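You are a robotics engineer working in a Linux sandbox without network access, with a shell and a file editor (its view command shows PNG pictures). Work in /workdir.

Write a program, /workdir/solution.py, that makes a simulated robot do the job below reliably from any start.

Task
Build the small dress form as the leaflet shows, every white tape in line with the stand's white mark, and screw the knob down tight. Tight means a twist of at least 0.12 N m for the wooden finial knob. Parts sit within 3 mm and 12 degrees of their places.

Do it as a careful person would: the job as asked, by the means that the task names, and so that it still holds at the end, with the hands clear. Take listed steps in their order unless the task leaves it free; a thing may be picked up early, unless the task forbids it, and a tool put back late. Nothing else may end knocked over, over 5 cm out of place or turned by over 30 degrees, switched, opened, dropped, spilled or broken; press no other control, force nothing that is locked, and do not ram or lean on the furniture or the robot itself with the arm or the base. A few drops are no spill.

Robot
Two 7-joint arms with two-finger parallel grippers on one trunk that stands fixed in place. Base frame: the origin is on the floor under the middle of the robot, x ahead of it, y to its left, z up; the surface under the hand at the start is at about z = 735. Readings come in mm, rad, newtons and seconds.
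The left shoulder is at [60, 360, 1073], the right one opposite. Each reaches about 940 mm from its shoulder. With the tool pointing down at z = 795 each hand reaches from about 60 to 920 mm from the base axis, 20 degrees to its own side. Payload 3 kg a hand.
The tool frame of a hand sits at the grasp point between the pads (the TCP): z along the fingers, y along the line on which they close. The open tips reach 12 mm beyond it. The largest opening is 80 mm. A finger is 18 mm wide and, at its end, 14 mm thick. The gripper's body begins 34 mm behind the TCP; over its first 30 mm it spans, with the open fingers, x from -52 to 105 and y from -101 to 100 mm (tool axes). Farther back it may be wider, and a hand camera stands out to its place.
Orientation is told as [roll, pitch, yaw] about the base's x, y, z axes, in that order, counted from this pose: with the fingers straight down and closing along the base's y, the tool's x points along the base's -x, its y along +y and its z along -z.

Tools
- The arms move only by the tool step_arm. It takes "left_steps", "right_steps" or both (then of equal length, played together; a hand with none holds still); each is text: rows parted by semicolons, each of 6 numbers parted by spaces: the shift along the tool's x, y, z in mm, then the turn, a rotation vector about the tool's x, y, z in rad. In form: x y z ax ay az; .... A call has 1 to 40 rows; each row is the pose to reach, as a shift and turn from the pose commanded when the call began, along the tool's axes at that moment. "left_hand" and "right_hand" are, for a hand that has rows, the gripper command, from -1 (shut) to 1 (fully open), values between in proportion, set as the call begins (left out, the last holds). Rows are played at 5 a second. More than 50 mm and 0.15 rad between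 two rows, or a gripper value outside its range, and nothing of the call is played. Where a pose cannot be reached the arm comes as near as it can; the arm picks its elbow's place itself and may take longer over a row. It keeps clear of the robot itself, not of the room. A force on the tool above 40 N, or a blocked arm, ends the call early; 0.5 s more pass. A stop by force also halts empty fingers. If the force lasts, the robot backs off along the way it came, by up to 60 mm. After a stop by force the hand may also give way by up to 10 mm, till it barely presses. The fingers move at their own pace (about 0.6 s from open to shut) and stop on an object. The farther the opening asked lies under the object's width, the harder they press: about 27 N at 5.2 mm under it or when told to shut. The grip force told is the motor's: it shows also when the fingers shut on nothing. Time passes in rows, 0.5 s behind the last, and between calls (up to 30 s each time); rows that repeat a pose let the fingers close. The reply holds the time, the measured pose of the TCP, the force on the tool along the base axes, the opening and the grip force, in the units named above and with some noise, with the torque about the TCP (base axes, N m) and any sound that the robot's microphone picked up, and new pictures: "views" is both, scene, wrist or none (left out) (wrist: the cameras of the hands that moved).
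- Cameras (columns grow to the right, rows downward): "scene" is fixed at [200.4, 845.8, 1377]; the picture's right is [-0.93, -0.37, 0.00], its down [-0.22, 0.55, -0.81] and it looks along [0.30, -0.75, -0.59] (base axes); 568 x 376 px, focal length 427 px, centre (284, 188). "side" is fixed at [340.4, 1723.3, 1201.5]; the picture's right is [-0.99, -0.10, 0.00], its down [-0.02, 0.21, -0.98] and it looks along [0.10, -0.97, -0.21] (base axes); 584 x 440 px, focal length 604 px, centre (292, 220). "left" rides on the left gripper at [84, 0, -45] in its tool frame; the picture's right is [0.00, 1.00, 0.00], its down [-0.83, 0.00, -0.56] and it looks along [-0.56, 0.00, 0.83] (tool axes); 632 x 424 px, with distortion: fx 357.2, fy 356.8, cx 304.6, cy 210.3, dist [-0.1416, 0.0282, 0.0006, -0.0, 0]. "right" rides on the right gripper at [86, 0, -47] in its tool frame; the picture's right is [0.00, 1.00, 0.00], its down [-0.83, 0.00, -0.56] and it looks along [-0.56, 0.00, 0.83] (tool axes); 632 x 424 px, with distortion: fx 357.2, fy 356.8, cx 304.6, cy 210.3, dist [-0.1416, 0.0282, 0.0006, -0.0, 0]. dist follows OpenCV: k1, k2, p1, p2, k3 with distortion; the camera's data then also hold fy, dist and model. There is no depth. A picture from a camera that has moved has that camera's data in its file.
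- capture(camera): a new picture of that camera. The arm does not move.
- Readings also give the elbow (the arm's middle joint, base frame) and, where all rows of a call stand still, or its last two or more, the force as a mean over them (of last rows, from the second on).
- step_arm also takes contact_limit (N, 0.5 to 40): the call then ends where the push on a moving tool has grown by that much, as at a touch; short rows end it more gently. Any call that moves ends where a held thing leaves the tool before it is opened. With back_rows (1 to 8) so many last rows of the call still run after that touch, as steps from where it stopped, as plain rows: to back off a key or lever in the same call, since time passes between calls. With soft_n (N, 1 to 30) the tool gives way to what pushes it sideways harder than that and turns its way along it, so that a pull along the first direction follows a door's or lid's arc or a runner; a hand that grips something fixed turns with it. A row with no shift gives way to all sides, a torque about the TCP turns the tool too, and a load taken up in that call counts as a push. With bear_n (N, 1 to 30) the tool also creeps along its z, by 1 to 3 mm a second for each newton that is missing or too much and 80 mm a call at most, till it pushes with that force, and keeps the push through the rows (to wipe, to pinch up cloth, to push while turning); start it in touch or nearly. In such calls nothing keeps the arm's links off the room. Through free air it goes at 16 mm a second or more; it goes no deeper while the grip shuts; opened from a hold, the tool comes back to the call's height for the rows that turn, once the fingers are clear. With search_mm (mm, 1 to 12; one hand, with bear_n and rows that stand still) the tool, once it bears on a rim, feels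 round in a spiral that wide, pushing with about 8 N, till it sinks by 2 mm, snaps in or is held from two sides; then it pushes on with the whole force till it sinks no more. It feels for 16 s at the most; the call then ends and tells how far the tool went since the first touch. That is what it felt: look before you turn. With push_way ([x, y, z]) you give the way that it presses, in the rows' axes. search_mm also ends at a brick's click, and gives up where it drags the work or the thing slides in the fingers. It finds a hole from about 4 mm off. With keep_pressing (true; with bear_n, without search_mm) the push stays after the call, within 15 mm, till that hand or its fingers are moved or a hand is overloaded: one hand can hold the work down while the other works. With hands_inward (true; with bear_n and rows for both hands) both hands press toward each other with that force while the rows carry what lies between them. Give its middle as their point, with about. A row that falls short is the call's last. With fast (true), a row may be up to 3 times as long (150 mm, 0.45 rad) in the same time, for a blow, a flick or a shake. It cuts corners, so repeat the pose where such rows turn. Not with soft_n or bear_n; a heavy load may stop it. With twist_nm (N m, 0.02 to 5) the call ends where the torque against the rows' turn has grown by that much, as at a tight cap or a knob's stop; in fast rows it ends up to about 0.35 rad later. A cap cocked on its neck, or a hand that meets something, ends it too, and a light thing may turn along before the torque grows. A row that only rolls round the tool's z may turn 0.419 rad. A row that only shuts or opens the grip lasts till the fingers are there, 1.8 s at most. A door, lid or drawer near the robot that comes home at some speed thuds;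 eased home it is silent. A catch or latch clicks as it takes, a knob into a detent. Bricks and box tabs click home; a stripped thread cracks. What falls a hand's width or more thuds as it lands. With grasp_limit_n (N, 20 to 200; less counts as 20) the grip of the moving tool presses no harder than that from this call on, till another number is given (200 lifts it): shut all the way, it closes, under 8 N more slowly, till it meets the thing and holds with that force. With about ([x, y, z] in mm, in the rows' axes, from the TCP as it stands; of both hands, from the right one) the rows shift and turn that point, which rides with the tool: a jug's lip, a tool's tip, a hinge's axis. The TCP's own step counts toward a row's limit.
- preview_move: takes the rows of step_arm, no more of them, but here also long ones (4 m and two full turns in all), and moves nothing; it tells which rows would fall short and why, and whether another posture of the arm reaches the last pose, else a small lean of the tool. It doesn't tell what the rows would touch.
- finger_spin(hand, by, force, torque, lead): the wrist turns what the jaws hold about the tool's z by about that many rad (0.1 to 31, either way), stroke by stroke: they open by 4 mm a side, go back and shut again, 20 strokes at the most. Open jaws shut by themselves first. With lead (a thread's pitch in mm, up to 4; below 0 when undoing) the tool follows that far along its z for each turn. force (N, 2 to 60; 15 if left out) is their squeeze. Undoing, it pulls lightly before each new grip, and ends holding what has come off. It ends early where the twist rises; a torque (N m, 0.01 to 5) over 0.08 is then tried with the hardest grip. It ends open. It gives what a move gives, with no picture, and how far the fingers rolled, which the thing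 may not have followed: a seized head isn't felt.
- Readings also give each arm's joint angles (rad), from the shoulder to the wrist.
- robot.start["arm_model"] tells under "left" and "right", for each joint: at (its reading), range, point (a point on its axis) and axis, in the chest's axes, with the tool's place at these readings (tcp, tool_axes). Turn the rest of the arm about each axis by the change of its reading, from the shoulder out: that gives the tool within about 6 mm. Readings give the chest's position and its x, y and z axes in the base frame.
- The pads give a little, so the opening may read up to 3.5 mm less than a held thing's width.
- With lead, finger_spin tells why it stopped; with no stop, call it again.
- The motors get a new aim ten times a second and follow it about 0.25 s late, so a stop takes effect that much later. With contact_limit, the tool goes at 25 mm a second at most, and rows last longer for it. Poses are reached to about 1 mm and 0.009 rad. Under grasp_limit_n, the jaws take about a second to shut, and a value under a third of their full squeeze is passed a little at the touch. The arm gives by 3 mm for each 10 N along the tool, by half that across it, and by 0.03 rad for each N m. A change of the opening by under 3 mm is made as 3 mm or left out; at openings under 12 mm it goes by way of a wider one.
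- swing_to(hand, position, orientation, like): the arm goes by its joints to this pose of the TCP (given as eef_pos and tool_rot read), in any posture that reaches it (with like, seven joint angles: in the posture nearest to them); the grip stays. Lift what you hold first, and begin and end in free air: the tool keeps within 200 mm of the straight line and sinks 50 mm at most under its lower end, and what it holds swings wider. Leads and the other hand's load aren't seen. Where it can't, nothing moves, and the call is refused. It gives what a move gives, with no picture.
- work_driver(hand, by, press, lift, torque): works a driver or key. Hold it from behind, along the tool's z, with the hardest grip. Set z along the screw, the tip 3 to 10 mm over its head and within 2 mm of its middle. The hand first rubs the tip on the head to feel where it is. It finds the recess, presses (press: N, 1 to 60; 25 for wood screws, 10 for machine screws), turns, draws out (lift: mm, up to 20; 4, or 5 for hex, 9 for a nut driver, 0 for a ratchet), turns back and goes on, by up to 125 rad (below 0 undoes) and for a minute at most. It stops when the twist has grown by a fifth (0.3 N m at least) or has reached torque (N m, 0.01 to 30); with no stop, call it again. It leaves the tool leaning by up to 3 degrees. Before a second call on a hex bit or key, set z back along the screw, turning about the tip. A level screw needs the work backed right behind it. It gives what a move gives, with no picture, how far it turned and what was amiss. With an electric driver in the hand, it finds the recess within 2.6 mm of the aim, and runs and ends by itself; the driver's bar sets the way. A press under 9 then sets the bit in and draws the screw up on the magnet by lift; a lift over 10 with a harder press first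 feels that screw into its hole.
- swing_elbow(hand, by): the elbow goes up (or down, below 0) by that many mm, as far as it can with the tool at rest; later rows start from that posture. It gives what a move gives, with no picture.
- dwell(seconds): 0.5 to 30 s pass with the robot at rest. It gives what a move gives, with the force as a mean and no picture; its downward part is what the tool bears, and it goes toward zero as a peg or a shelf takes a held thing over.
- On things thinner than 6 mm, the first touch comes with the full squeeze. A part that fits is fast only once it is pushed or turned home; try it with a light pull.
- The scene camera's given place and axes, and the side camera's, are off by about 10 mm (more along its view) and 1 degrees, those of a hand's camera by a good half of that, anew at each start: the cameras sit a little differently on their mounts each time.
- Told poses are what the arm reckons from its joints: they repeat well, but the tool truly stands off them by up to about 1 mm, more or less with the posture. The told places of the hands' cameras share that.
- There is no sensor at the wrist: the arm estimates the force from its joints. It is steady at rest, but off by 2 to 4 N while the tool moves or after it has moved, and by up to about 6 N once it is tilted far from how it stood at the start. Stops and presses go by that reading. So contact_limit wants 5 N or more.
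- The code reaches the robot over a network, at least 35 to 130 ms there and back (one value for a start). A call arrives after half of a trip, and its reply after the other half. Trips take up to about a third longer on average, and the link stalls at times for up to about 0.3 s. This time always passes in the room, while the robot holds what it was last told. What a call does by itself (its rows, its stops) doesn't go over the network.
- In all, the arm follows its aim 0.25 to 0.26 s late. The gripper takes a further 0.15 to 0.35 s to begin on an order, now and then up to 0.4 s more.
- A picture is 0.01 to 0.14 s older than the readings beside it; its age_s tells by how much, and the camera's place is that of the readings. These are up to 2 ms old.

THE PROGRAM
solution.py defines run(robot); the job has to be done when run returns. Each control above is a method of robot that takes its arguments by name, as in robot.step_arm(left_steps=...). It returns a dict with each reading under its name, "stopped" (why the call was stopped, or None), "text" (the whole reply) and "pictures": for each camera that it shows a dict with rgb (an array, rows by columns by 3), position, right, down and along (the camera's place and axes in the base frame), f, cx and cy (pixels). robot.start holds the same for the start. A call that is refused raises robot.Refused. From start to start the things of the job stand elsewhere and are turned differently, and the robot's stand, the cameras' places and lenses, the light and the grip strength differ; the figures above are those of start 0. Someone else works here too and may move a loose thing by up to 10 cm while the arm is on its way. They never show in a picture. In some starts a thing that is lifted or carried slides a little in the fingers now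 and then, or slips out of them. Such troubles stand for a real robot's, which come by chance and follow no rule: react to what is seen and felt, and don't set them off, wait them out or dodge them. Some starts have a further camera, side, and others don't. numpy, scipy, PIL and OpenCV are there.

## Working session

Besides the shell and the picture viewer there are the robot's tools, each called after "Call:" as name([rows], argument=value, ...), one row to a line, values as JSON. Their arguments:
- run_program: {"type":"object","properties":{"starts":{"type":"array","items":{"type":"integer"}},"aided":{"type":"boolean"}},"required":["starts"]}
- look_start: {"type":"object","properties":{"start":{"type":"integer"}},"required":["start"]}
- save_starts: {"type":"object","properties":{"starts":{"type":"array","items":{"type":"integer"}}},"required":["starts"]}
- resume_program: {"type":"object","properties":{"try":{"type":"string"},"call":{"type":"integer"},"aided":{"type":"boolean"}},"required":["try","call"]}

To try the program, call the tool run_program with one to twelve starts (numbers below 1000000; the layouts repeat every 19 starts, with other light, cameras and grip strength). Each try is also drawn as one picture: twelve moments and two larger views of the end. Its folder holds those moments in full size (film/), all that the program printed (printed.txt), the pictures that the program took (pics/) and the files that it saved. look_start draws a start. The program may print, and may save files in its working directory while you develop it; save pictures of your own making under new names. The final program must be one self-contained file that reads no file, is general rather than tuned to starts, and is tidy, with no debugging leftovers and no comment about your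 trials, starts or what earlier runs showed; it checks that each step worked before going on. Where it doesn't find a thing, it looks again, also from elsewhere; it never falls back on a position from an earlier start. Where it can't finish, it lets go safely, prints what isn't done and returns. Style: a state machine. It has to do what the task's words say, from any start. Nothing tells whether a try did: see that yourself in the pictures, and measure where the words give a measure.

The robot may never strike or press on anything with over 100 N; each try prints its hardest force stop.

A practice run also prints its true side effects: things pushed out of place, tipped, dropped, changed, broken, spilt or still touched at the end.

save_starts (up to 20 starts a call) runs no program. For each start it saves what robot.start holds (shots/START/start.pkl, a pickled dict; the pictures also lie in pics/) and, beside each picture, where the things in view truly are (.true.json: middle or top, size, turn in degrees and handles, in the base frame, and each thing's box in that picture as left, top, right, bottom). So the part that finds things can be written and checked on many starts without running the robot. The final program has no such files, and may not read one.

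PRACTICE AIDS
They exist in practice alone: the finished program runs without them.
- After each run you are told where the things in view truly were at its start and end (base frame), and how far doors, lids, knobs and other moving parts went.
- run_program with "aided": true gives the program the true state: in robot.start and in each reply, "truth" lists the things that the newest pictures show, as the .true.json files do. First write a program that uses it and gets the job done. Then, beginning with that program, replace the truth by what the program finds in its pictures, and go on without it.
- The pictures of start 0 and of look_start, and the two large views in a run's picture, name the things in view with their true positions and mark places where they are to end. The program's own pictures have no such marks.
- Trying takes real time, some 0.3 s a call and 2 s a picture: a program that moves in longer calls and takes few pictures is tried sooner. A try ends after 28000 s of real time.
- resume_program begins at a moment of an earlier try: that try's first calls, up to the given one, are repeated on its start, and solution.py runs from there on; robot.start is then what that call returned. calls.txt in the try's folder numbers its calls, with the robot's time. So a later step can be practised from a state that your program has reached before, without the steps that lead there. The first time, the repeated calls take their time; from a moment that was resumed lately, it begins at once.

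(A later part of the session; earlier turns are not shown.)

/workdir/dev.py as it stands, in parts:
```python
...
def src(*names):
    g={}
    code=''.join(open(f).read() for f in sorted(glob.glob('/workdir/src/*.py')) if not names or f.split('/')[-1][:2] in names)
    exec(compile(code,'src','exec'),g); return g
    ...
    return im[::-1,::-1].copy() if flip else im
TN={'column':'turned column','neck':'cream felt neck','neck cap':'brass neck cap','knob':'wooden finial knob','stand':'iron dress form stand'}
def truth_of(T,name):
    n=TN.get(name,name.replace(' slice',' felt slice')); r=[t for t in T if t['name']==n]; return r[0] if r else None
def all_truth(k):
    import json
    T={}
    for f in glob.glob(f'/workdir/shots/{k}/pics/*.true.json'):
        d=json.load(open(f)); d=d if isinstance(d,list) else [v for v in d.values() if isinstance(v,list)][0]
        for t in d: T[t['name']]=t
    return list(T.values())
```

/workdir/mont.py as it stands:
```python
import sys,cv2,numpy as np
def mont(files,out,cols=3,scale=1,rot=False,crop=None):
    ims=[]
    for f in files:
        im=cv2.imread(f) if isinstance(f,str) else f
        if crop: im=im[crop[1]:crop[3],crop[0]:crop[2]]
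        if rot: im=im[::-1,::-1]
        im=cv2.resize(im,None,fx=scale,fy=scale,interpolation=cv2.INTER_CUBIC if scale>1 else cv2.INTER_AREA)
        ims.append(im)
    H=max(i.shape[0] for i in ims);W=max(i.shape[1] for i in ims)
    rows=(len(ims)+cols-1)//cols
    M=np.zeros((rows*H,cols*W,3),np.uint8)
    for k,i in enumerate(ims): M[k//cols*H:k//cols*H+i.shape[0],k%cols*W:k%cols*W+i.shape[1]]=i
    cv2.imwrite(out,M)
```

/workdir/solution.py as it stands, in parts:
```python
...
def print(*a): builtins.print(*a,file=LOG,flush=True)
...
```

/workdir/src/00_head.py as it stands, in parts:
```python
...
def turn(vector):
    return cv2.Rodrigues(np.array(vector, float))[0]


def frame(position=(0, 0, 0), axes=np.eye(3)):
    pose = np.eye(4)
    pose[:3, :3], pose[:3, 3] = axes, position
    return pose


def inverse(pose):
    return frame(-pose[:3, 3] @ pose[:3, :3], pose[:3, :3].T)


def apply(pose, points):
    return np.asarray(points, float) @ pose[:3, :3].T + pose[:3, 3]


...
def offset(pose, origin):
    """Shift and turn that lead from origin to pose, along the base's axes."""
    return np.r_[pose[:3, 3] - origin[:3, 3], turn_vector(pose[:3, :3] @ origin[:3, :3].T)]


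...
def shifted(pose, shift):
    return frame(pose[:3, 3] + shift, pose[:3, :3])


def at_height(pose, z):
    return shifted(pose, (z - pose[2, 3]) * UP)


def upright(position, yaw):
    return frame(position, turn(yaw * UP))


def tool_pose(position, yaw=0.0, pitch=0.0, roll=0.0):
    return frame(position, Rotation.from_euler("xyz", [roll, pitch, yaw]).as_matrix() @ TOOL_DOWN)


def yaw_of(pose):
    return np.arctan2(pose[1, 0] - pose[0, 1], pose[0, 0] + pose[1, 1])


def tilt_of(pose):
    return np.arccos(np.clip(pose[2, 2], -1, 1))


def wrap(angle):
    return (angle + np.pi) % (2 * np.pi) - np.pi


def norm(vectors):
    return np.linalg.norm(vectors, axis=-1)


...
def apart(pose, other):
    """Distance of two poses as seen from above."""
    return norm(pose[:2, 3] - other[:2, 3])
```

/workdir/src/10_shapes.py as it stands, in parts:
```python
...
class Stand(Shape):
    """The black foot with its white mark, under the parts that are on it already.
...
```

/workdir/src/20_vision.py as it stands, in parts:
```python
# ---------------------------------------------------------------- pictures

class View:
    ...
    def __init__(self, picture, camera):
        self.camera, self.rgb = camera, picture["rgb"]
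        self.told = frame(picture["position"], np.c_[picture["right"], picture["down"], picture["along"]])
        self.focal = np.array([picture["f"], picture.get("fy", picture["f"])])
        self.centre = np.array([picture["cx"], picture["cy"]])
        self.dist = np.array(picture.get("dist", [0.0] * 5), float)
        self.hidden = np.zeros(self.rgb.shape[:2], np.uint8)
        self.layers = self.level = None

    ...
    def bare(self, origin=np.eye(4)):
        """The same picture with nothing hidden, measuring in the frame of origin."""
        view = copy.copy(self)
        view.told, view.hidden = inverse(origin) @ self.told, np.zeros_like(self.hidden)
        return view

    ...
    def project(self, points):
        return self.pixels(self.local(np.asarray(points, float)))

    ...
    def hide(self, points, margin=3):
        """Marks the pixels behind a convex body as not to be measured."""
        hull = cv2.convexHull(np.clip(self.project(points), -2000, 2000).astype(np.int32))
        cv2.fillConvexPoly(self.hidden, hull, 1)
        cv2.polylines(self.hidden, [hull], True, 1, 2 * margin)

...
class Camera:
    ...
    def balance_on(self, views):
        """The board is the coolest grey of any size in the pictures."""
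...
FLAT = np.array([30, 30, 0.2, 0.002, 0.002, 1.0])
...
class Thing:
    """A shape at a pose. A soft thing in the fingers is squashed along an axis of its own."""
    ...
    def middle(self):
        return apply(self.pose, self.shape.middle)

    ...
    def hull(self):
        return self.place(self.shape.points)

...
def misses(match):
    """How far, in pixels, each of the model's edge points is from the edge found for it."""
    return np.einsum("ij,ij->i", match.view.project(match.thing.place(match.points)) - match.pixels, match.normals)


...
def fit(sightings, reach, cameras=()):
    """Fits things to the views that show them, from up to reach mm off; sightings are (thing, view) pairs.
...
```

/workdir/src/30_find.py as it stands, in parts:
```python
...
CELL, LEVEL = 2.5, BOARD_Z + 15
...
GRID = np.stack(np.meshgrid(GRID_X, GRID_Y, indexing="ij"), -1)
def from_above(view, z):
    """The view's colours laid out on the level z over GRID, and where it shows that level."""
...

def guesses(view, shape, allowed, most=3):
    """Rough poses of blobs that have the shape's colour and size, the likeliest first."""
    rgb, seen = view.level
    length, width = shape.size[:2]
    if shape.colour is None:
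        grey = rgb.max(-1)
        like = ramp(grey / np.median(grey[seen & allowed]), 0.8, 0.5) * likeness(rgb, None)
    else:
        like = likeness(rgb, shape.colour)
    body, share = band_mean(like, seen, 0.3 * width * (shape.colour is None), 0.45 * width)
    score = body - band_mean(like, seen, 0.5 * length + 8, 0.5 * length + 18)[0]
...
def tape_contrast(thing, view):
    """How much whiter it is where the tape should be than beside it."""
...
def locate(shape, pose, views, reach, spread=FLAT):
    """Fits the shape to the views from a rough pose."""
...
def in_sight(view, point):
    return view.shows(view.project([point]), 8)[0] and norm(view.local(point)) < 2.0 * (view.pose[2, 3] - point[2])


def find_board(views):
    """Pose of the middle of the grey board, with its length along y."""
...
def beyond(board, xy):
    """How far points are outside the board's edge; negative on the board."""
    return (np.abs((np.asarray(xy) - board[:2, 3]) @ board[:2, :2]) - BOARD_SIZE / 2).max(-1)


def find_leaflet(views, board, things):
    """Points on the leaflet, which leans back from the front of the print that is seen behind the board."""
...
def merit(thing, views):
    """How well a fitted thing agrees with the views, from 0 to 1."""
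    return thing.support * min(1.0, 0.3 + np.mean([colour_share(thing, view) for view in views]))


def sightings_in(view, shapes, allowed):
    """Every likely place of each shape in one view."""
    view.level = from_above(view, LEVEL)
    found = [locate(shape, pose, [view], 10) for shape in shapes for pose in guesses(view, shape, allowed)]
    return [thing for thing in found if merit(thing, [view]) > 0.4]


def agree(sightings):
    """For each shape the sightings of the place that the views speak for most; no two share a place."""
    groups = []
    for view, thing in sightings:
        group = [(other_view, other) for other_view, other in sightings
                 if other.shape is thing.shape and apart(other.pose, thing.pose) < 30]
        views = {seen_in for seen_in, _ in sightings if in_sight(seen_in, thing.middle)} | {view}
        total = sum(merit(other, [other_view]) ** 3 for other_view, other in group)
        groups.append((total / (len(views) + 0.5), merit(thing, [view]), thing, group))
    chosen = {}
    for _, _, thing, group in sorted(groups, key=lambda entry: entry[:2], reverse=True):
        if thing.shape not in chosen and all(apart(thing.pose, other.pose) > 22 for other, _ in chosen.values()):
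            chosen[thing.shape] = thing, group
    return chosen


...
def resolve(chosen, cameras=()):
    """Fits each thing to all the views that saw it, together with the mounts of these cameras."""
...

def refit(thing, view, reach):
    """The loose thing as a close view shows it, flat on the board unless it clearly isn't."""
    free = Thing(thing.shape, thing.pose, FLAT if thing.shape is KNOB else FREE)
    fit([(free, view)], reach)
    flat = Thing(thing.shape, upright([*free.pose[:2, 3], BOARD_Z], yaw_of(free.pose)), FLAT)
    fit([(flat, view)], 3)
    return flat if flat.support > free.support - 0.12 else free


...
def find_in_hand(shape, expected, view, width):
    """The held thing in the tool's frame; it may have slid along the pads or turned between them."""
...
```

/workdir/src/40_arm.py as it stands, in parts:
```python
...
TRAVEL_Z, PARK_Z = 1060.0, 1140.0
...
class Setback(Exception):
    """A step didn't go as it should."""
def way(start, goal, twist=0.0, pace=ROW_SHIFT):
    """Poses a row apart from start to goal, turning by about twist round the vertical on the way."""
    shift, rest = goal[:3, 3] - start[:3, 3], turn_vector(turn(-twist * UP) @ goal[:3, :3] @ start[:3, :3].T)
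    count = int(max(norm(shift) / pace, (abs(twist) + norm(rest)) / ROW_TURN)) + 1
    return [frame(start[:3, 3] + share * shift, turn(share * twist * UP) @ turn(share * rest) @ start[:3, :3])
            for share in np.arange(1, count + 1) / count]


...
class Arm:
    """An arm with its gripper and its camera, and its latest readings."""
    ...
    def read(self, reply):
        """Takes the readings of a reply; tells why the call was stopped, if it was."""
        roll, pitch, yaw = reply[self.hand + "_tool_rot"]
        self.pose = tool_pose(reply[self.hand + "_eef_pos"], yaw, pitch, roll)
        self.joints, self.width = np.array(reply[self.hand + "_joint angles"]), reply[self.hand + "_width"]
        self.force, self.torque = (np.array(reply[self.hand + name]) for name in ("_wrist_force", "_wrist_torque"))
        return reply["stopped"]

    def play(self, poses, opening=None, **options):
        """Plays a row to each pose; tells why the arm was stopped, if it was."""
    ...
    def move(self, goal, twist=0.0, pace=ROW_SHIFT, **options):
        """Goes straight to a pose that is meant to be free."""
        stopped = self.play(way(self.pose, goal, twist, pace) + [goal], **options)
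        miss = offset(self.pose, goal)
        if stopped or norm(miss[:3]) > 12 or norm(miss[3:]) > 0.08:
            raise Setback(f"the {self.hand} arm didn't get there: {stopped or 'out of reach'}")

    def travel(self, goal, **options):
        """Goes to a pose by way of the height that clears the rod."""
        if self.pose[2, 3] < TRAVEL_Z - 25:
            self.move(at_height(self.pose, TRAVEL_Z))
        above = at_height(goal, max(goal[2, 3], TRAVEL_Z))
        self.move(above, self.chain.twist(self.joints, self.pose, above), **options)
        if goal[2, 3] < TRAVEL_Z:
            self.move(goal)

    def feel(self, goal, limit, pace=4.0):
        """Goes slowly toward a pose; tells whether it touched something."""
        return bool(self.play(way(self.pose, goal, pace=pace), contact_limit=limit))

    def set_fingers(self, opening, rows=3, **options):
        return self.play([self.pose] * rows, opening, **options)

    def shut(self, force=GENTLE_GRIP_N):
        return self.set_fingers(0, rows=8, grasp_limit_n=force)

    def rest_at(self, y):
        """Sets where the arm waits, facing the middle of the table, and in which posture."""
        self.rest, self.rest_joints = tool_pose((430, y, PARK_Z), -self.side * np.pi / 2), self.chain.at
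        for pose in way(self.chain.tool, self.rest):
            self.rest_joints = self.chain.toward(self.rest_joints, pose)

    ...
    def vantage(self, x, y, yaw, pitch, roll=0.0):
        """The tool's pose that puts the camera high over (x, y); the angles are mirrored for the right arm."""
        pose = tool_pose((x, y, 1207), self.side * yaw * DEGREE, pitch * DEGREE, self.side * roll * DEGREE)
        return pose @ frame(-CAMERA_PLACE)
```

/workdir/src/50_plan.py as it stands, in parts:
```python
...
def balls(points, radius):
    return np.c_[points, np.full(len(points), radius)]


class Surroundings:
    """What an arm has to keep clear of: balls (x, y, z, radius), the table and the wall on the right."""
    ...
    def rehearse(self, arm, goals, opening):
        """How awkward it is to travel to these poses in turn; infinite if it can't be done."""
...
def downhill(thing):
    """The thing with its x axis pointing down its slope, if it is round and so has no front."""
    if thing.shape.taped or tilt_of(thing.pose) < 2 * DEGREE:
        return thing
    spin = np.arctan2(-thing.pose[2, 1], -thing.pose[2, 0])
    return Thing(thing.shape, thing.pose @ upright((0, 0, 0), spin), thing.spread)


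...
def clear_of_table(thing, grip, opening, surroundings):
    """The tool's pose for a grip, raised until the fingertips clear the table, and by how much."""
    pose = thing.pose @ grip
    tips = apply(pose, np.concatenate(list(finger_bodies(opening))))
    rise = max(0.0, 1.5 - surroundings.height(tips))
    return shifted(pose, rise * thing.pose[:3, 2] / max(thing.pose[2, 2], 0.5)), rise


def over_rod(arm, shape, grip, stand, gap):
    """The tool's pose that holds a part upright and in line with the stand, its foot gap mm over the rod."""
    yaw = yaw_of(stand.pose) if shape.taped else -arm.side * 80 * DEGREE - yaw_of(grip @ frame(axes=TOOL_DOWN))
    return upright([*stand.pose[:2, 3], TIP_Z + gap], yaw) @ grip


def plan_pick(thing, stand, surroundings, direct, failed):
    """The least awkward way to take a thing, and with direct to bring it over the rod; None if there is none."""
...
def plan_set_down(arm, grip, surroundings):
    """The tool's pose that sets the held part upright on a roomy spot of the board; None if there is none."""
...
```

```bash
cd /workdir; cat > src/60_job.py <<'E'
# ---------------------------------------------------------------- the job

class State(Enum):
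    LOOK_ROUND = auto()
    CALIBRATE = auto()
    TAKE_STOCK = auto()
    PLAN = auto()
    APPROACH = auto()
    GRASP = auto()
    SET_ASIDE = auto()
    ALIGN = auto()
    THREAD = auto()
    INSPECT = auto()
    SCREW = auto()
    TIGHTEN = auto()
    RECOVER = auto()
    GIVE_UP = auto()
    DONE = auto()


# Places of the left camera (x, y, yaw, pitch, roll); those of later rounds count from the board's middle.
ROUNDS = [[(420, 90, 0, 24, 0), (600, 90, 0, 24, 0), (600, 320, 0, 24, 10), (420, 320, 0, 24, 10)],
          [(-90, 130, -60, 24, 0), (130, 150, -110, 24, 0), (130, 420, -30, 24, 0), (-40, 450, 0, 24, 0)],
          [(-60, 20, 0, 40, 0), (160, 20, -20, 20, 0), (160, 300, 20, 20, 0), (0, 300, 20, 40, 0)]]
TRIES_A_PART = 7
THREAD_DEPTH = {CAP: 14.0}


class Builder:
    """The state machine: each state is the method of its name, which returns the next state."""

    def __init__(self, robot):
        self.arms = [Arm(robot, "left"), Arm(robot, "right")]
        self.board = self.stand = self.plan = self.held = None
        self.leaflet = np.empty((0, 3))
        self.views, self.round = [], 0
        self.loose, self.stacked = {}, []
        self.within_reach, self.failed, self.tries = set(), [], Counter()
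        self.trouble = ""

    def run(self):
        state = State.LOOK_ROUND
        while state is not State.DONE:
            note(state.name)  #dbg
            try:
                state = getattr(self, state.name.lower())()
            except (Setback, self.arms[0].robot.Refused) as error:
                self.trouble = str(error)
                print(f"{self.due.name}: {self.trouble}")
                self.tries[self.due] += 1
                state = State.RECOVER if self.tries[self.due] < TRIES_A_PART else State.GIVE_UP

    @property
    def due(self):
        """The part whose turn it is."""
        return ORDER[len(self.stacked)]

    @property
    def arm(self):
        return self.plan.arm

    def surroundings(self, arm, without=(), stacked=None):
        """What is in an arm's way, leaving out some loose parts."""
        obstacles = [balls(self.leaflet, 8)]
        for other in self.arms:
            obstacles.append(balls(other.chain.shoulder + np.outer(np.arange(-300, 61, 60), UP), 90))
            if other is not arm:
                links, tool = other.chain.links(other.joints)
                obstacles += [links, balls(apply(tool, box((0, 70), (-60, 0, 60), (-60,))), 60)]
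        if self.stand:
            load = [shape.points[::3] + SEAT[shape] * UP for shape in (self.stacked if stacked is None else stacked)]
            obstacles.append(balls(apply(self.stand.pose, np.concatenate([self.stand.shape.points[::2], *load])), 2))
            obstacles.append(balls(apply(self.stand.pose, np.outer(np.arange(20, ROD_TOP - 8, 6), UP)), 10))
        obstacles += [balls(thing.hull[::3], 1) for shape, thing in self.loose.items() if shape not in without]
        return Surroundings(self.board, obstacles)

    def look(self, arm):
        """A picture in which what the arm holds is left out."""
        view = arm.look()
        if self.held and arm is self.arm:
            view.hide(apply(arm.pose, self.held.hull), 6)
        return view

    # ------------------------------------------------------------ finding out where things are

    def look_round(self):
        if self.round == len(ROUNDS):
            self.trouble = f"the {self.due.name if self.stand else 'stand'} is nowhere to be seen"
            return State.GIVE_UP
        for arm in self.arms:
            arm.park()
        for arm in self.arms:
            x0, y0 = self.board[:2, 3] if self.round else (0, 0)
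            for x, y, *angles in ROUNDS[self.round]:
                pose = arm.vantage(x0 + x, y0 + arm.side * y, *angles)
                if self.round == 0 or self.surroundings(arm).rehearse(arm, [pose], 80) < np.inf:
                    arm.travel(pose)
                    self.views.append(self.look(arm))
            arm.park()
        self.round += 1
        return State.TAKE_STOCK if all(arm.camera.calibrated for arm in self.arms) else State.CALIBRATE

    def calibrate(self):
        """Finds how the cameras really sit, with more pictures from all round the stand."""
        for arm in self.arms:
            arm.camera.balance_on([view for view in self.views if view.camera is arm.camera])
        self.board = find_board(self.views)
        self.stand = find_stand(self.views, self.stacked, self.search_area())
        if not self.stand:
            return State.LOOK_ROUND
        self.choose_rests()
        for arm in self.arms:
            for yaw in (10, -80, -170):
                arm.travel(tool_pose([*self.stand.pose[:2, 3], TIP_Z + 35], arm.side * yaw * DEGREE))
                self.views.append(arm.look())
            arm.park()
            own = [view for view in self.views if view.camera is arm.camera]
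            resolve(agree(sightings_in(own, [self.stand.shape, *ORDER], self.search_area())), [arm.camera])
            arm.camera.calibrated = True
            note(arm.hand, offset(arm.camera.correction, np.eye(4)) * [1, 1, 1, 57.3, 57.3, 57.3])  #dbg
        self.board = find_board(self.views)
        return State.TAKE_STOCK

    def search_area(self):
        """The cells of GRID in which parts may lie; it widens from round to round."""
        area = beyond(self.board, GRID) < 70 * self.round
        if len(self.leaflet):
            foot = self.leaflet[self.leaflet[:, 2] == TABLE_Z]
            area &= GRID[..., 0] < np.interp(GRID[..., 1], foot[:, 1], foot[:, 0] + 50, np.inf, np.inf)
        return area

    def choose_rests(self):
        """Lets the arms wait well to the sides of the stand."""
        y = self.stand.pose[1, 3]
        self.arms[0].rest_at(max(y + 380, 480))
        self.arms[1].rest_at(max(min(y - 380, -450), self.board[1, 3] - BOARD_SIZE[1] / 2 - 20))
        for arm in self.arms:
            arm.park()

    def take_stock(self):
        self.stand = find_stand(self.views, self.stacked, self.search_area())
        if not self.stand:
            return State.LOOK_ROUND
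        note('stand', against(self.stand))  #dbg
        if not self.held and self.is_seated(self.due, self.views):
            return self.count_as_seated()
        for view, body in itertools.product(self.views, self.stand.shape.bodies):
            view.hide(self.stand.place(body))
        wanted = [shape for shape in ORDER[len(self.stacked):] if not (self.held and shape is self.held.shape)]
        self.loose = resolve(agree(sightings_in(self.views, wanted, self.search_area())))
        self.loose = {shape: downhill(thing) for shape, thing in self.loose.items()}
        for thing in self.loose.values(): note(' ', against(thing))  #dbg
        if not len(self.leaflet):
            self.leaflet = find_leaflet(self.views, self.board, self.loose.values())
        missing = [shape for shape in wanted if shape not in self.loose]
        if self.due in missing or (missing and self.round < 2):
            return State.LOOK_ROUND
        self.within_reach.clear()
        self.choose_rests()
        if self.held:
            return State.ALIGN if self.plan.direct and self.tries[self.due] % 3 else State.SET_ASIDE
        return State.PLAN

    # ------------------------------------------------------------ taking a part

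    def plan_for(self, shape, direct):
        """A direct plan reckons with things as they will be at the part's turn, the other kind as they are."""
        before = ORDER[:ORDER.index(shape)] if direct else self.stacked
        around = {arm: self.surroundings(arm, [shape, *before], before) for arm in self.arms}
        return plan_pick(self.loose[shape], self.stand, around, direct, self.failed)

    def choose_plan(self):
        for shape in ORDER[len(self.stacked) + 1:]:
            if shape in self.loose and shape not in self.within_reach:
                self.within_reach.add(shape)
                if not self.plan_for(shape, True) and (plan := self.plan_for(shape, False)):
                    return plan
        plan = self.plan_for(self.due, True) or self.plan_for(self.due, False)
        place = self.loose[self.due].pose
        for neighbour in sorted(self.loose.values(), key=lambda thing: apart(thing.pose, place))[1:]:
            if not plan and apart(neighbour.pose, place) < 110:
                plan = self.plan_for(neighbour.shape, False)
        return plan

    def plan_next(self):
        if self.due not in self.loose:
            return State.RECOVER
        plan = self.choose_plan()
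        if not plan:
            raise Setback("there is no room to take it")
        self.plan = plan
        note('plan', plan.arm.hand, plan.shape.name, plan.direct, plan.opening, angles(self.loose[plan.shape].pose @ plan.grip))  #dbg
        return State.APPROACH

    def grasp_pose(self):
        return clear_of_table(self.loose[self.plan.shape], self.plan.grip, self.plan.opening,
                              self.surroundings(self.arm))[0]

    def find_again(self, reach):
        """Checks in a new picture that the planned part lies where it did, and measures its place."""
        shape, view = self.plan.shape, self.arm.look()
        thing = refit(self.loose[shape], view, reach)
        note('seen', against(thing), 'merit', merit(thing, [view]), keep(view, [thing]))  #dbg
        step = offset(thing.pose, self.loose[shape].pose)
        if merit(thing, [view]) < 0.45 or norm(step[:2]) > 1.5 * reach:
            raise Setback(f"the {shape.name} isn't where it was")
        self.loose[shape] = thing

    def approach(self):
        arm, pose = self.arm, self.grasp_pose()
        self.failed.append((arm, pose))
        arm.travel(at_height(pose, TRAVEL_Z), opening=self.plan.opening)
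        arm.move(shifted(pose, 60 * UP))
        self.find_again(6)
        pose = self.grasp_pose()
        arm.move(shifted(pose, 32 * UP))
        if arm.feel(pose, 8) and arm.pose[2, 3] > pose[2, 3] + 3:
            raise Setback("a finger touched something on the way down")
        return State.GRASP

    def grasp(self):
        arm, shape = self.arm, self.plan.shape
        view = arm.look().bare(arm.pose)
        thing = Thing(shape, inverse(arm.pose) @ self.loose[shape].pose, np.array([5, 5, 1, 0.02, 0.02, 0.1]))
        fit([(thing, view)], 3)
        note('between', thing.support, offset(thing.pose, thing.expected), keep(view, [thing]))  #dbg
        if thing.support < 0.3:
            raise Setback(f"the {shape.name} isn't between the fingers")
        arm.shut()
        self.held = thing
        note('width', arm.width, arm.force)  #dbg
        self.check_grip()
        del self.loose[shape]
        arm.move(at_height(arm.pose, TRAVEL_Z))
        self.check_grip()
        self.failed.pop()
        return State.ALIGN if self.plan.direct else State.SET_ASIDE

    def check_grip(self):
        if self.arm.width < 0.4 * self.held.shape.size.min():
            name, self.held = self.held.shape.name, None
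            raise Setback(f"the {name} is not in the fingers")

    def measure_held(self):
        """Finds how the part sits in the fingers; returns the picture, with the part left out."""
        self.check_grip()
        view = self.arm.look()
        local = view.bare(self.arm.pose)
        thing = find_in_hand(self.held.shape, self.held.pose, local, self.arm.width)
        note('held', against(thing, self.arm.pose), 'slid', offset(thing.pose, self.held.pose), self.arm.width, keep(local, [thing]))  #dbg
        if thing.support < 0.45:
            raise Setback("can't tell how it sits in the fingers")
        self.held = thing
        view.hide(apply(self.arm.pose, thing.hull), 4)
        return view

    def let_go(self):
        """Opens the fingers clear of the part and takes the hand up."""
        self.arm.set_fingers(np.ptp(apply(self.held.pose, self.held.shape.points)[:, 1]) + 12, rows=5)
        self.held = None
        self.arm.move(at_height(self.arm.pose, TRAVEL_Z))

    def set_aside(self):
        """Stands the held part on a roomy spot, from where it is easy to take."""
        arm, shape = self.arm, self.held.shape
        self.measure_held()
        around = self.surroundings(arm)
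        pose = plan_set_down(arm, inverse(self.held.pose), around)
        if pose is None:
            raise Setback("there is no room to set it down")
        arm.travel(shifted(pose, 25 * UP))
        self.check_grip()
        arm.feel(shifted(pose, -3 * UP), 6, pace=2.5)
        place = arm.pose @ self.held.pose
        self.loose[shape] = Thing(shape, upright([*place[:2, 3], BOARD_Z], yaw_of(place)), FLAT)
        self.let_go()
        self.find_again(10)
        self.tries[shape] += 1
        arm.park()
        return State.PLAN

    # ------------------------------------------------------------ putting a part on the rod

    def measure_stand(self, view):
        stand = Thing(Stand(self.stacked), self.stand.pose, FLAT)
        fit([(stand, view)], 6)
        note('stand', against(stand), 'mark', tape_contrast(stand, view), keep(view, [stand]))  #dbg
        if stand.support < 0.5 or (self.due.taped and tape_contrast(stand, view) < 0.3):
            raise Setback("the stand isn't where it was")
        self.stand = stand

    def aim(self, gap):
        return over_rod(self.arm, self.held.shape, inverse(self.held.pose), self.stand, gap)

    def align(self):
        """Brings the hole over the rod, measuring both in the same picture."""
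        self.arm.travel(self.aim(20))
        for _ in range(4):
            self.measure_stand(self.measure_held())
            if tilt_of(self.aim(0) @ frame(axes=TOOL_DOWN)) > 20 * DEGREE:
                return State.SET_ASIDE
            miss = offset(self.aim(0), self.arm.pose)
            note('miss', miss)  #dbg
            self.arm.move(self.aim(5), pace=10)
            if norm(miss[:2]) < 3 and norm(miss[3:]) < 3 * DEGREE:
                return State.THREAD
        raise Setback("the hole doesn't stay over the rod")

    def thread(self):
        arm, shape = self.arm, self.held.shape
        if shape is KNOB:
            return State.SCREW
        goal = self.aim(-THREAD_DEPTH.get(shape, 20.0))
        touched = arm.feel(goal, 5, pace=3)
        note('thread', touched, offset(arm.pose, goal), arm.force)  #dbg
        if touched and arm.pose[2, 3] > goal[2, 3] + 8:
            arm.play([arm.pose] * 5, bear_n=5, search_mm=4)
            note('search', offset(arm.pose, goal), arm.force)  #dbg
        self.measure_held()
        foot = arm.pose @ self.held.pose
        if foot[2, 3] > TIP_Z - 6 or apart(foot, self.stand.pose) > 4:
            raise Setback("it didn't go onto the rod")
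        self.let_go()
        return State.INSPECT

    def is_seated(self, shape, views):
        """Whether the views show the part in its place on the stand."""
        seat = self.stand.pose @ frame(SEAT[shape] * UP)
        views = [view for view in views if in_sight(view, seat[:3, 3])]
        if not views:
            return False
        thing = Thing(shape, seat, np.array([0.7, 0.7, 10, 0.02, 0.02, 0.2]))
        fit([(thing, view) for view in views], 4)
        miss = offset(thing.pose, seat)
        note('seat', shape.name, miss, 'merit', merit(thing, views), keep(views[0], [thing]))  #dbg
        return merit(thing, views) > 0.4 and norm(miss[:3]) < 4 and (not shape.taped or abs(miss[5]) < 12 * DEGREE)

    def count_as_seated(self):
        print(f"{self.due.name}: on the stand")
        self.stacked.append(self.due)
        return State.PLAN

    def inspect(self):
        view = self.arm.look()
        self.arm.park()
        if not self.is_seated(self.due, [view]):
            raise Setback("it doesn't show in its place")
        return self.count_as_seated()

    # ------------------------------------------------------------ the knob

    def screw(self):
        return State.DONE

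    # ------------------------------------------------------------ when something goes wrong

    def recover(self):
        """Takes the hands up and starts looking anew."""
        for arm in self.arms:
            if arm.pose[2, 3] < TRAVEL_Z - 3:
                arm.play(way(arm.pose, at_height(arm.pose, TRAVEL_Z)))
            if not (self.held and arm is self.arm):
                arm.set_fingers(80)
        self.views, self.round = [], 0
        return State.LOOK_ROUND

    def give_up(self):
        print(f"Not done: {self.trouble}. Still off the stand: "
              + ", ".join(shape.name for shape in ORDER[len(self.stacked):]))
        return State.DONE


def run(robot):
    Builder(robot).run()
E
python - <<'E'
s=open('/workdir/src/60_job.py').read()
s=s.replace("    PLAN = auto()","    PLAN_NEXT = auto()").replace("State.PLAN\n","State.PLAN_NEXT\n")
open('/workdir/src/60_job.py','w').write(s)
s=open('/workdir/src/30_find.py').read()
old=s[s.index('def sightings_in'):s.index('def agree')]
s=s.replace(old,'''def sightings_in(views, shapes, allowed):
    """Every likely place of each shape in each view, as (view, thing) pairs."""
    found = []
    for view in views:
        level = from_above(view, LEVEL)
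        found += [(view, locate(shape, pose, [view], 10))
                  for shape in shapes for pose in guesses(view, level, shape, allowed)]
    return [(view, thing) for view, thing in found if merit(thing, [view]) > 0.4]


''')
s=s.replace("def guesses(view, shape, allowed, most=3):","def guesses(view, level, shape, allowed, most=3):").replace("rgb, seen = view.level","rgb, seen = level")
s=s.replace('''def refit(thing''','''def find_stand(views, stacked, allowed):
    shape = Stand(stacked)
    stand = resolve(agree(sightings_in(views, [shape], allowed))).get(shape)
    return stand and locate(shape, stand.pose, [view for view in views if in_sight(view, stand.middle)], 3)


def refit(thing''')
open('/workdir/src/30_find.py','w').write(s)
s=open('/workdir/src/20_vision.py').read()
s=s.replace("self.layers = self.level = None","self.layers = None")
open('/workdir/src/20_vision.py','w').write(s)
s=open('/workdir/src/40_arm.py').read()
s=s.replace("TRAVEL_Z - 25","TRAVEL_Z - 3")
open('/workdir/src/40_arm.py','w').write(s)
E
cat > debug_part.py <<'E'


# ---- development only
import pickle, time as _time
_LOG = open('log.txt', 'w'); _D = dict(truth={}, n=0, time=0, t0=_time.time())
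_TN = {'column': 'turned column', 'neck': 'cream felt neck', 'neck cap': 'brass neck cap', 'knob': 'wooden finial knob', 'stand': 'iron dress form stand'}
def _f(a):
    if isinstance(a, np.ndarray):
        if a.shape == (6,): a = a * [1, 1, 1, 57.3, 57.3, 57.3] if np.abs(a[3:]).max() < 3.2 and not _D.get('raw') else a
        return '[' + ' '.join('%.1f' % v for v in a.ravel()) + ']'
    return '%.2f' % a if isinstance(a, (float, np.floating)) else str(a)
def note(*a): print('%3d %4.0f %4.0f' % (_D['n'], _D['time'], _time.time() - _D['t0']), *map(_f, a), file=_LOG, flush=True)
def angles(pose): return np.r_[pose[:3, 3], Rotation.from_matrix(pose[:3, :3] @ TOOL_DOWN).as_euler('xyz')]
def against(thing, origin=np.eye(4)):
    n = thing.shape.name; t = _D['truth'].get(_TN.get(n, n.replace(' slice', ' felt slice'))); pose = origin @ thing.pose
    m = apply(pose, thing.shape.middle); s = '%s %s yaw %.0f tilt %.0f s%.2f' % (n, _f(m), yaw_of(pose) / DEGREE, tilt_of(pose) / DEGREE, thing.support)
    if t: s += ' ERR %s %s T%s' % (_f((m - t['centre'])[:2 if n == 'stand' else 3]), '%.1f' % (wrap(yaw_of(pose) - t['yaw'] * DEGREE) / DEGREE) if thing.shape.tape is not None else '', t['tilt'])
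    return s
def keep(view, things):
    im = cv2.resize(view.rgb, None, fx=2, fy=2, interpolation=cv2.INTER_CUBIC)[..., ::-1].copy()
    for thing in things:
        for m in thing.matches:
            if m.view is view:
                for p, w, e in zip(view.project(thing.place(m.points)), m.weights, misses(m)):
                    cv2.circle(im, tuple(np.round((p * 2 + .5) * 16).astype(int)), 24, (0, 255, 0) if w > .3 and abs(e) < 1.3 else (0, 0, 255), -1, cv2.LINE_AA, 4)
    name = 'k%03d_%s.jpg' % (_D['n'], things[0].shape.name.replace(' ', '') if things else ''); cv2.imwrite(name, im[::-1, ::-1]); return name
class _Spy:
    def __init__(self, robot): self.robot, self.start, self.Refused = robot, robot.start, robot.Refused; self.take(robot.start); self.calls = open('texts.txt', 'w')
    def take(self, reply):
        _D['time'] = reply.get('time', _D['time'])
        for t in reply.get('truth', []): _D['truth'][t['name']] = t
    def __getattr__(self, name):
        def call(**kw):
            reply = getattr(self.robot, name)(**kw); _D['n'] += 1; self.take(reply)
            print(_D['n'], name, {k: (v if len(str(v)) < 80 else '%d rows, last %s' % (v.count(';') + 1, v.split(';')[-1]) if isinstance(v, str) else '..') for k, v in kw.items()}, '\n', reply['text'][:1500], file=self.calls, flush=True)
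            heard = [l for l in reply['text'].split('\n') if 'heard' in l or 'short' in l]
            if reply.get('stopped') or heard: note('   !', name, reply.get('stopped'), heard)
            if name == 'capture':
                pickle.dump(dict(picture=reply['pictures'][kw['camera']], hand=kw['camera'], truth=reply.get('truth'), last=_D.get('last'), cams=[(a.camera.correction, a.camera.balance) for a in _D['b'].arms]), open('p%03d.pkl' % _D['n'], 'wb'))
            elif 'left_eef_pos' in reply or 'right_eef_pos' in reply: _D['last'] = {k: v for k, v in reply.items() if k not in ('pictures', 'text', 'truth')}
            return reply
        return call
def _save(b):
    robot = b.arms[0].robot
    for a in b.arms: a.robot = None
    for t in [b.stand, b.held, *b.loose.values()]:
        if t: t.matches = []
    for a in b.arms: a.robot = robot
def run(robot):
    b = _D['b'] = Builder(_Spy(robot))
    try: b.run()
    finally: note('end')
E
cat > build.py <<'E'
import glob,sys,re
code=''.join(open(f).read() for f in sorted(glob.glob('/workdir/src/*.py')))
if 'final' in sys.argv: code=''.join(l for l in code.splitlines(True) if not l.rstrip().endswith('#dbg'))
else: code+=open('/workdir/debug_part.py').read()
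for extra in sys.argv[1:]:
    if extra.endswith('.py'): code+='\n'+open(extra).read()
open('/workdir/solution.py','w').write(code); compile(code,'solution.py','exec'); print(len(code.splitlines()),'lines')
E
python build.py
cat > tmp/t_plan.py <<'E'
import sys,time; sys.path.insert(0,'.')
from dev import *
globals().update(src('00','10','20','30','40','50','60'))
note=lambda *a:None
class R: pass
def world(k):
    r=R(); r.start=pickle.load(open(f'shots/{k}/start.pkl','rb')); b=Builder(r); T=all_truth(k)
    tb=truth_of(T,'dress form project board'); b.board=upright([*tb['centre'][:2],741],np.radians(tb['yaw']+90))
    def th(sh):
        t=truth_of(T,sh.name); P=upright([*t['centre'][:2],741],np.radians(t['yaw'])); 
        if t['tilt']:
            d=(np.array(t['centre'][:2])-b.board[:2,3]); e=np.abs(d)-BOARD_SIZE/2; out=np.zeros(3); out[e.argmax()]=np.sign(d[e.argmax()])
            P=frame(t['centre'],turn(np.cross(UP,out)*np.radians(t['tilt']))@P[:3,:3]); return downhill(Thing(sh,shifted(P,-P[:3,:3]@sh.middle)))
        return Thing(sh,shifted(P,-P[:3,:3]@(sh.middle*[1,1,0])+(t['foot_top_z'][0]-741)*UP),FLAT)
    b.stand=th(Stand()); b.loose={s:th(s) for s in ORDER}
    tl=truth_of(T,'dress form leaflet')
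    if tl:
        P=upright([*tl['centre'][:2],735],np.radians(tl['yaw']+90)); b.leaflet=np.array([apply(P,[-96-35+.45*z,y,0])+z*UP for y in range(-250,251,12) for z in range(0,281,14)])
    for a in b.arms:
        def park(a=a): a.pose=a.rest; a.joints=a.rest_joints
        a.park=park
    b.choose_rests(); return b
if __name__=='__main__':
  for k in map(int,sys.argv[1:]):
    b=world(k); t0=time.time(); out=[]
    for sh in ORDER:
        p=b.plan_for(sh,True)
        if not p: p=b.plan_for(sh,False)
        if not p: out.append(sh.name+' NONE'); continue
        pose=b.loose[sh].pose@p.grip; a=Rotation.from_matrix(pose[:3,:3]@TOOL_DOWN).as_euler('xyz',True)
        out.append(f"{sh.name[:3]}:{p.arm.hand[0]}{a[2]:.0f}"+(f"p{a[1]:.0f}" if abs(a[1])>1 else '')+('' if p.direct else ' ASIDE'))
    print(k,round(time.time()-t0),'s',' '.join(out))
E
python tmp/t_plan.py 0 1 2 3 4 5 6 7 8 9 > tmp/o1.txt 2>&1 & python tmp/t_plan.py 10 11 12 13 14 15 16 17 18 > tmp/o2.txt 2>&1; wait; cat tmp/o1.txt tmp/o2.txt
```

```text
1444 lines
0 4 s col:r-143 pur:r49 blu:l-48 tea:r-143 gre:l-81 yel:r66p14 ora:l-171 red:r-137p14 pin:r43 nec:l-94 nec:l-101 kno:r55
1 13 s col:l-13p14 pur:r-75p14 blu:l-7 tea:r-24 gre:l174p40 ASIDE yel:r-38p7 ora:l78 red:l44p14 pin:r40p-16 ASIDE nec:r-7p14 nec:r78p-16 ASIDE kno:l120p14
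2 6 s col:r44 pur:r36p14 blu:l-125 tea:r56p14 gre:l10 ASIDE yel:r-109p14 ora:r124p14 red:r-171 pin:r161p14 ASIDE neck NONE nec:l-58 kno:r89 ASIDE
3 7 s col:l6p14 pur:l6 blu:l-123 tea:l-176p14 gre:l-3 ASIDE yel:r2 ora:r123 red:l7p28 ASIDE pin:r22 nec:r112 nec:r175 kno:r7
4 4 s col:r-132 pur:r-95p14 blu:l-105 tea:l174 gre:l6 ASIDE yel:r-60p7 ora:l165 red:l-75p14 pin:r23 nec:l-180p25 nec:l-73 kno:r46
5 10 s col:r75 pur:l-66 blu:l-38 tea:l-112 gre:l3 ASIDE yel:r67 ora:l6 red:r-105 ASIDE pin:r110 nec:r-127 nec:l44p40 ASIDE kno:l140
6 4 s col:r66 pur:r-9 blu:l15 tea:r-8 gre:r137p14 yel:r49p-7 ora:l36 red:l-39 pin:r122 nec:l156 nec:r55 ASIDE kno:r8p14
7 2 s col:r-4 pur:r-79 blu:l-43 tea:r60 gre:l-104 yel:r12 ora:l46 red:l-134 pin:r16 nec:r111 nec:l16 kno:r39
8 3 s col:l-168 pur:r28p14 blu:l15 tea:l-84 gre:l-24 ASIDE yel:r-3 ora:r-46 red:r147 pin:r72 nec:r-92 nec:r-33 kno:r62
9 13 s col:l-128 pur:r64 ASIDE blu:l-74 tea:r-33p28 ASIDE gre:l-5p-16 ASIDE yel:l-134 ora:r-96 red:l9p28 ASIDE pink slice NONE nec:r76 nec:l-133 kno:r37
10 7 s col:l-99 pur:r-5 blu:r104 tea:r-9 gre:r-53p40 ASIDE yel:r157 ora:l171 red:l-61 pin:r32 nec:r-126 nec:r101 kno:r72
11 5 s col:r29 pur:r92 blu:l-175 tea:r110 gre:l-60 yel:r5p14 ora:l14 red:l-8 pin:r-3p14 ASIDE nec:l149p13 nec:l-120 kno:r-52
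12 4 s col:r102 pur:r115 blu:l93 tea:l-123 gre:r-49 yel:r33p14 ora:l-11 red:r-9 pin:r97 nec:r-14 nec:r-103 kno:l-84
13 8 s col:r77 pur:r-54p40 ASIDE blu:l32 tea:l7 gre:l-5p-16 ASIDE yel:r-42 ora:r58p-16 ASIDE red:l5 pin:r65 nec:r-45 nec:l0 kno:r-128
14 4 s col:l164 pur:l-10 blu:l-147p14 tea:l-21 gre:l14p-16 ASIDE yel:r127 ora:l64p14 red:l-50 pink slice NONE nec:l17 nec:l36 kno:r140
15 4 s col:l29 pur:r66 blu:l-93 tea:r96 gre:r-3p14 yel:r-22 ora:r-177 red:l2p14 pin:r-71 nec:r-87 nec:l-127 kno:l149
16 6 s col:l156 pur:r61 blu:l-35 tea:l-56 gre:l-100 ASIDE yel:r45p6 ora:l21 red:l36 pin:r-28 nec:r138 nec:l14 kno:l-65p-16 ASIDE
17 3 s col:l20p14 pur:r39 blu:l-12 tea:r57 gre:l72 yel:r13 ora:r14 red:l-25 pin:r18 nec:l-121 nec:r180p22 kno:r92
18 2 s col:l171 pur:r7 blu:l-79 tea:l146 gre:l-10 ASIDE yel:r-61p6 ora:l-59 red:r-129 pin:r23 nec:r90p-22 nec:l-46 ASIDE kno:r41
```

Call:
run_program(starts=[0], aided=true)

```text
start 0: the program ran to its end; ended at 549 s after 303 calls; force stops 0; side effects: df pink is still touched; pressed on wallx- with the arm or base; picture: runs/013_start0/film.png
truly, at the start (base frame, mm): iron dress form stand middle [506.0, 8.0, 869.0], turned 112.0 degrees; turned column middle [304.0, 66.0, 761.0], turned 7.0 degrees; purple felt slice middle [539.0, -356.0, 751.0], turned 49.0 degrees; blue felt slice middle [514.0, 455.0, 751.0], turned 132.0 degrees; teal felt slice middle [352.0, -81.0, 751.0], turned -143.0 degrees; green felt slice middle [566.0, 321.0, 751.0], turned 99.0 degrees; yellow felt slice middle [349.0, -325.0, 751.0], turned 66.0 degrees; orange felt slice middle [487.0, 231.0, 751.0], turned 9.0 degrees; red felt slice middle [361.0, 323.0, 751.0], turned -137.0 degrees; pink felt slice middle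 [626.0, -179.0, 752.0], turned -137.0 degrees; cream felt neck middle [504.0, 118.0, 749.0], turned -4.0 degrees; brass neck cap middle [487.0, 162.0, 746.0], turned -101.0 degrees; wooden finial knob middle [449.0, -110.0, 756.0], turned -5.0 degrees; dress form project board middle [482.0, 45.0, 738.0], turned -89.0 degrees; dress form leaflet middle [870.0, 186.0, 868.0], turned -105.0 degrees
truly, at the end (base frame, mm): iron dress form stand middle [506.0, 8.0, 869.0], turned 112.0 degrees; turned column middle [506.0, 9.0, 779.0], turned 69.0 degrees; purple felt slice middle [504.0, 8.0, 809.0], turned 112.0 degrees; blue felt slice middle [504.0, 8.0, 829.0], turned 112.0 degrees; teal felt slice middle [505.0, 8.0, 849.0], turned 110.0 degrees; green felt slice middle [506.0, 8.0, 869.0], turned 111.0 degrees; yellow felt slice middle [509.0, 10.0, 888.0], turned 112.0 degrees; orange felt slice middle [510.0, 10.0, 908.0], turned 112.0 degrees; red felt slice middle [510.0, 10.0, 928.0], turned 112.0 degrees; pink felt slice middle [447.0, -334.0, 1110.0], turned -132.0 degrees; cream felt neck middle [504.0, 118.0, 749.0], turned -4.0 degrees; brass neck cap middle [487.0, 162.0, 746.0], turned -101.0 degrees; wooden finial knob middle [449.0, -110.0, 756.0], turned -5.0 degrees
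column: on the stand
purple slice: it didn't go onto the rod
purple slice: on the stand
blue slice: on the stand
teal slice: on the stand
green slice: on the stand
yellow slice: on the stand
orange slice: on the stand
red slice: it didn't go onto the rod
red slice: on the stand
pink slice: it didn't go onto the rod
pink slice: the right arm didn't get there: stopped in row 17 (right hand): the arm was blocked (forearm on something outside); the commanded pose is now the measured one
pink slice: the right arm didn't get there: stopped in row 2 (right hand): the arm was blocked (forearm on something outside); the commanded pose is now the measured one
pink slice: the right arm didn't get there: stopped in row 2 (right hand): the arm was blocked (forearm on something outside); the commanded pose is now the measured one
pink slice: the right arm didn't get there: stopped in row 3 (right hand): the arm was blocked (forearm on something outside); the commanded pose is now the measured one
pink slice: the right arm didn't get there: stopped in row 2 (right hand): the arm was blocked (forearm on something outside); the commanded pose is now the measured one
pink slice: the right arm didn't get there: stopped in row 3 (right hand): the arm was blocked (forearm on something outside); the commanded pose is now the measured one
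Not done: the right arm didn't get there: stopped in row 3 (right hand): the arm was blocked (forearm on something outside); the commanded pose is now the measured one. Still off the stand: pink slice, neck, neck cap, knob
```

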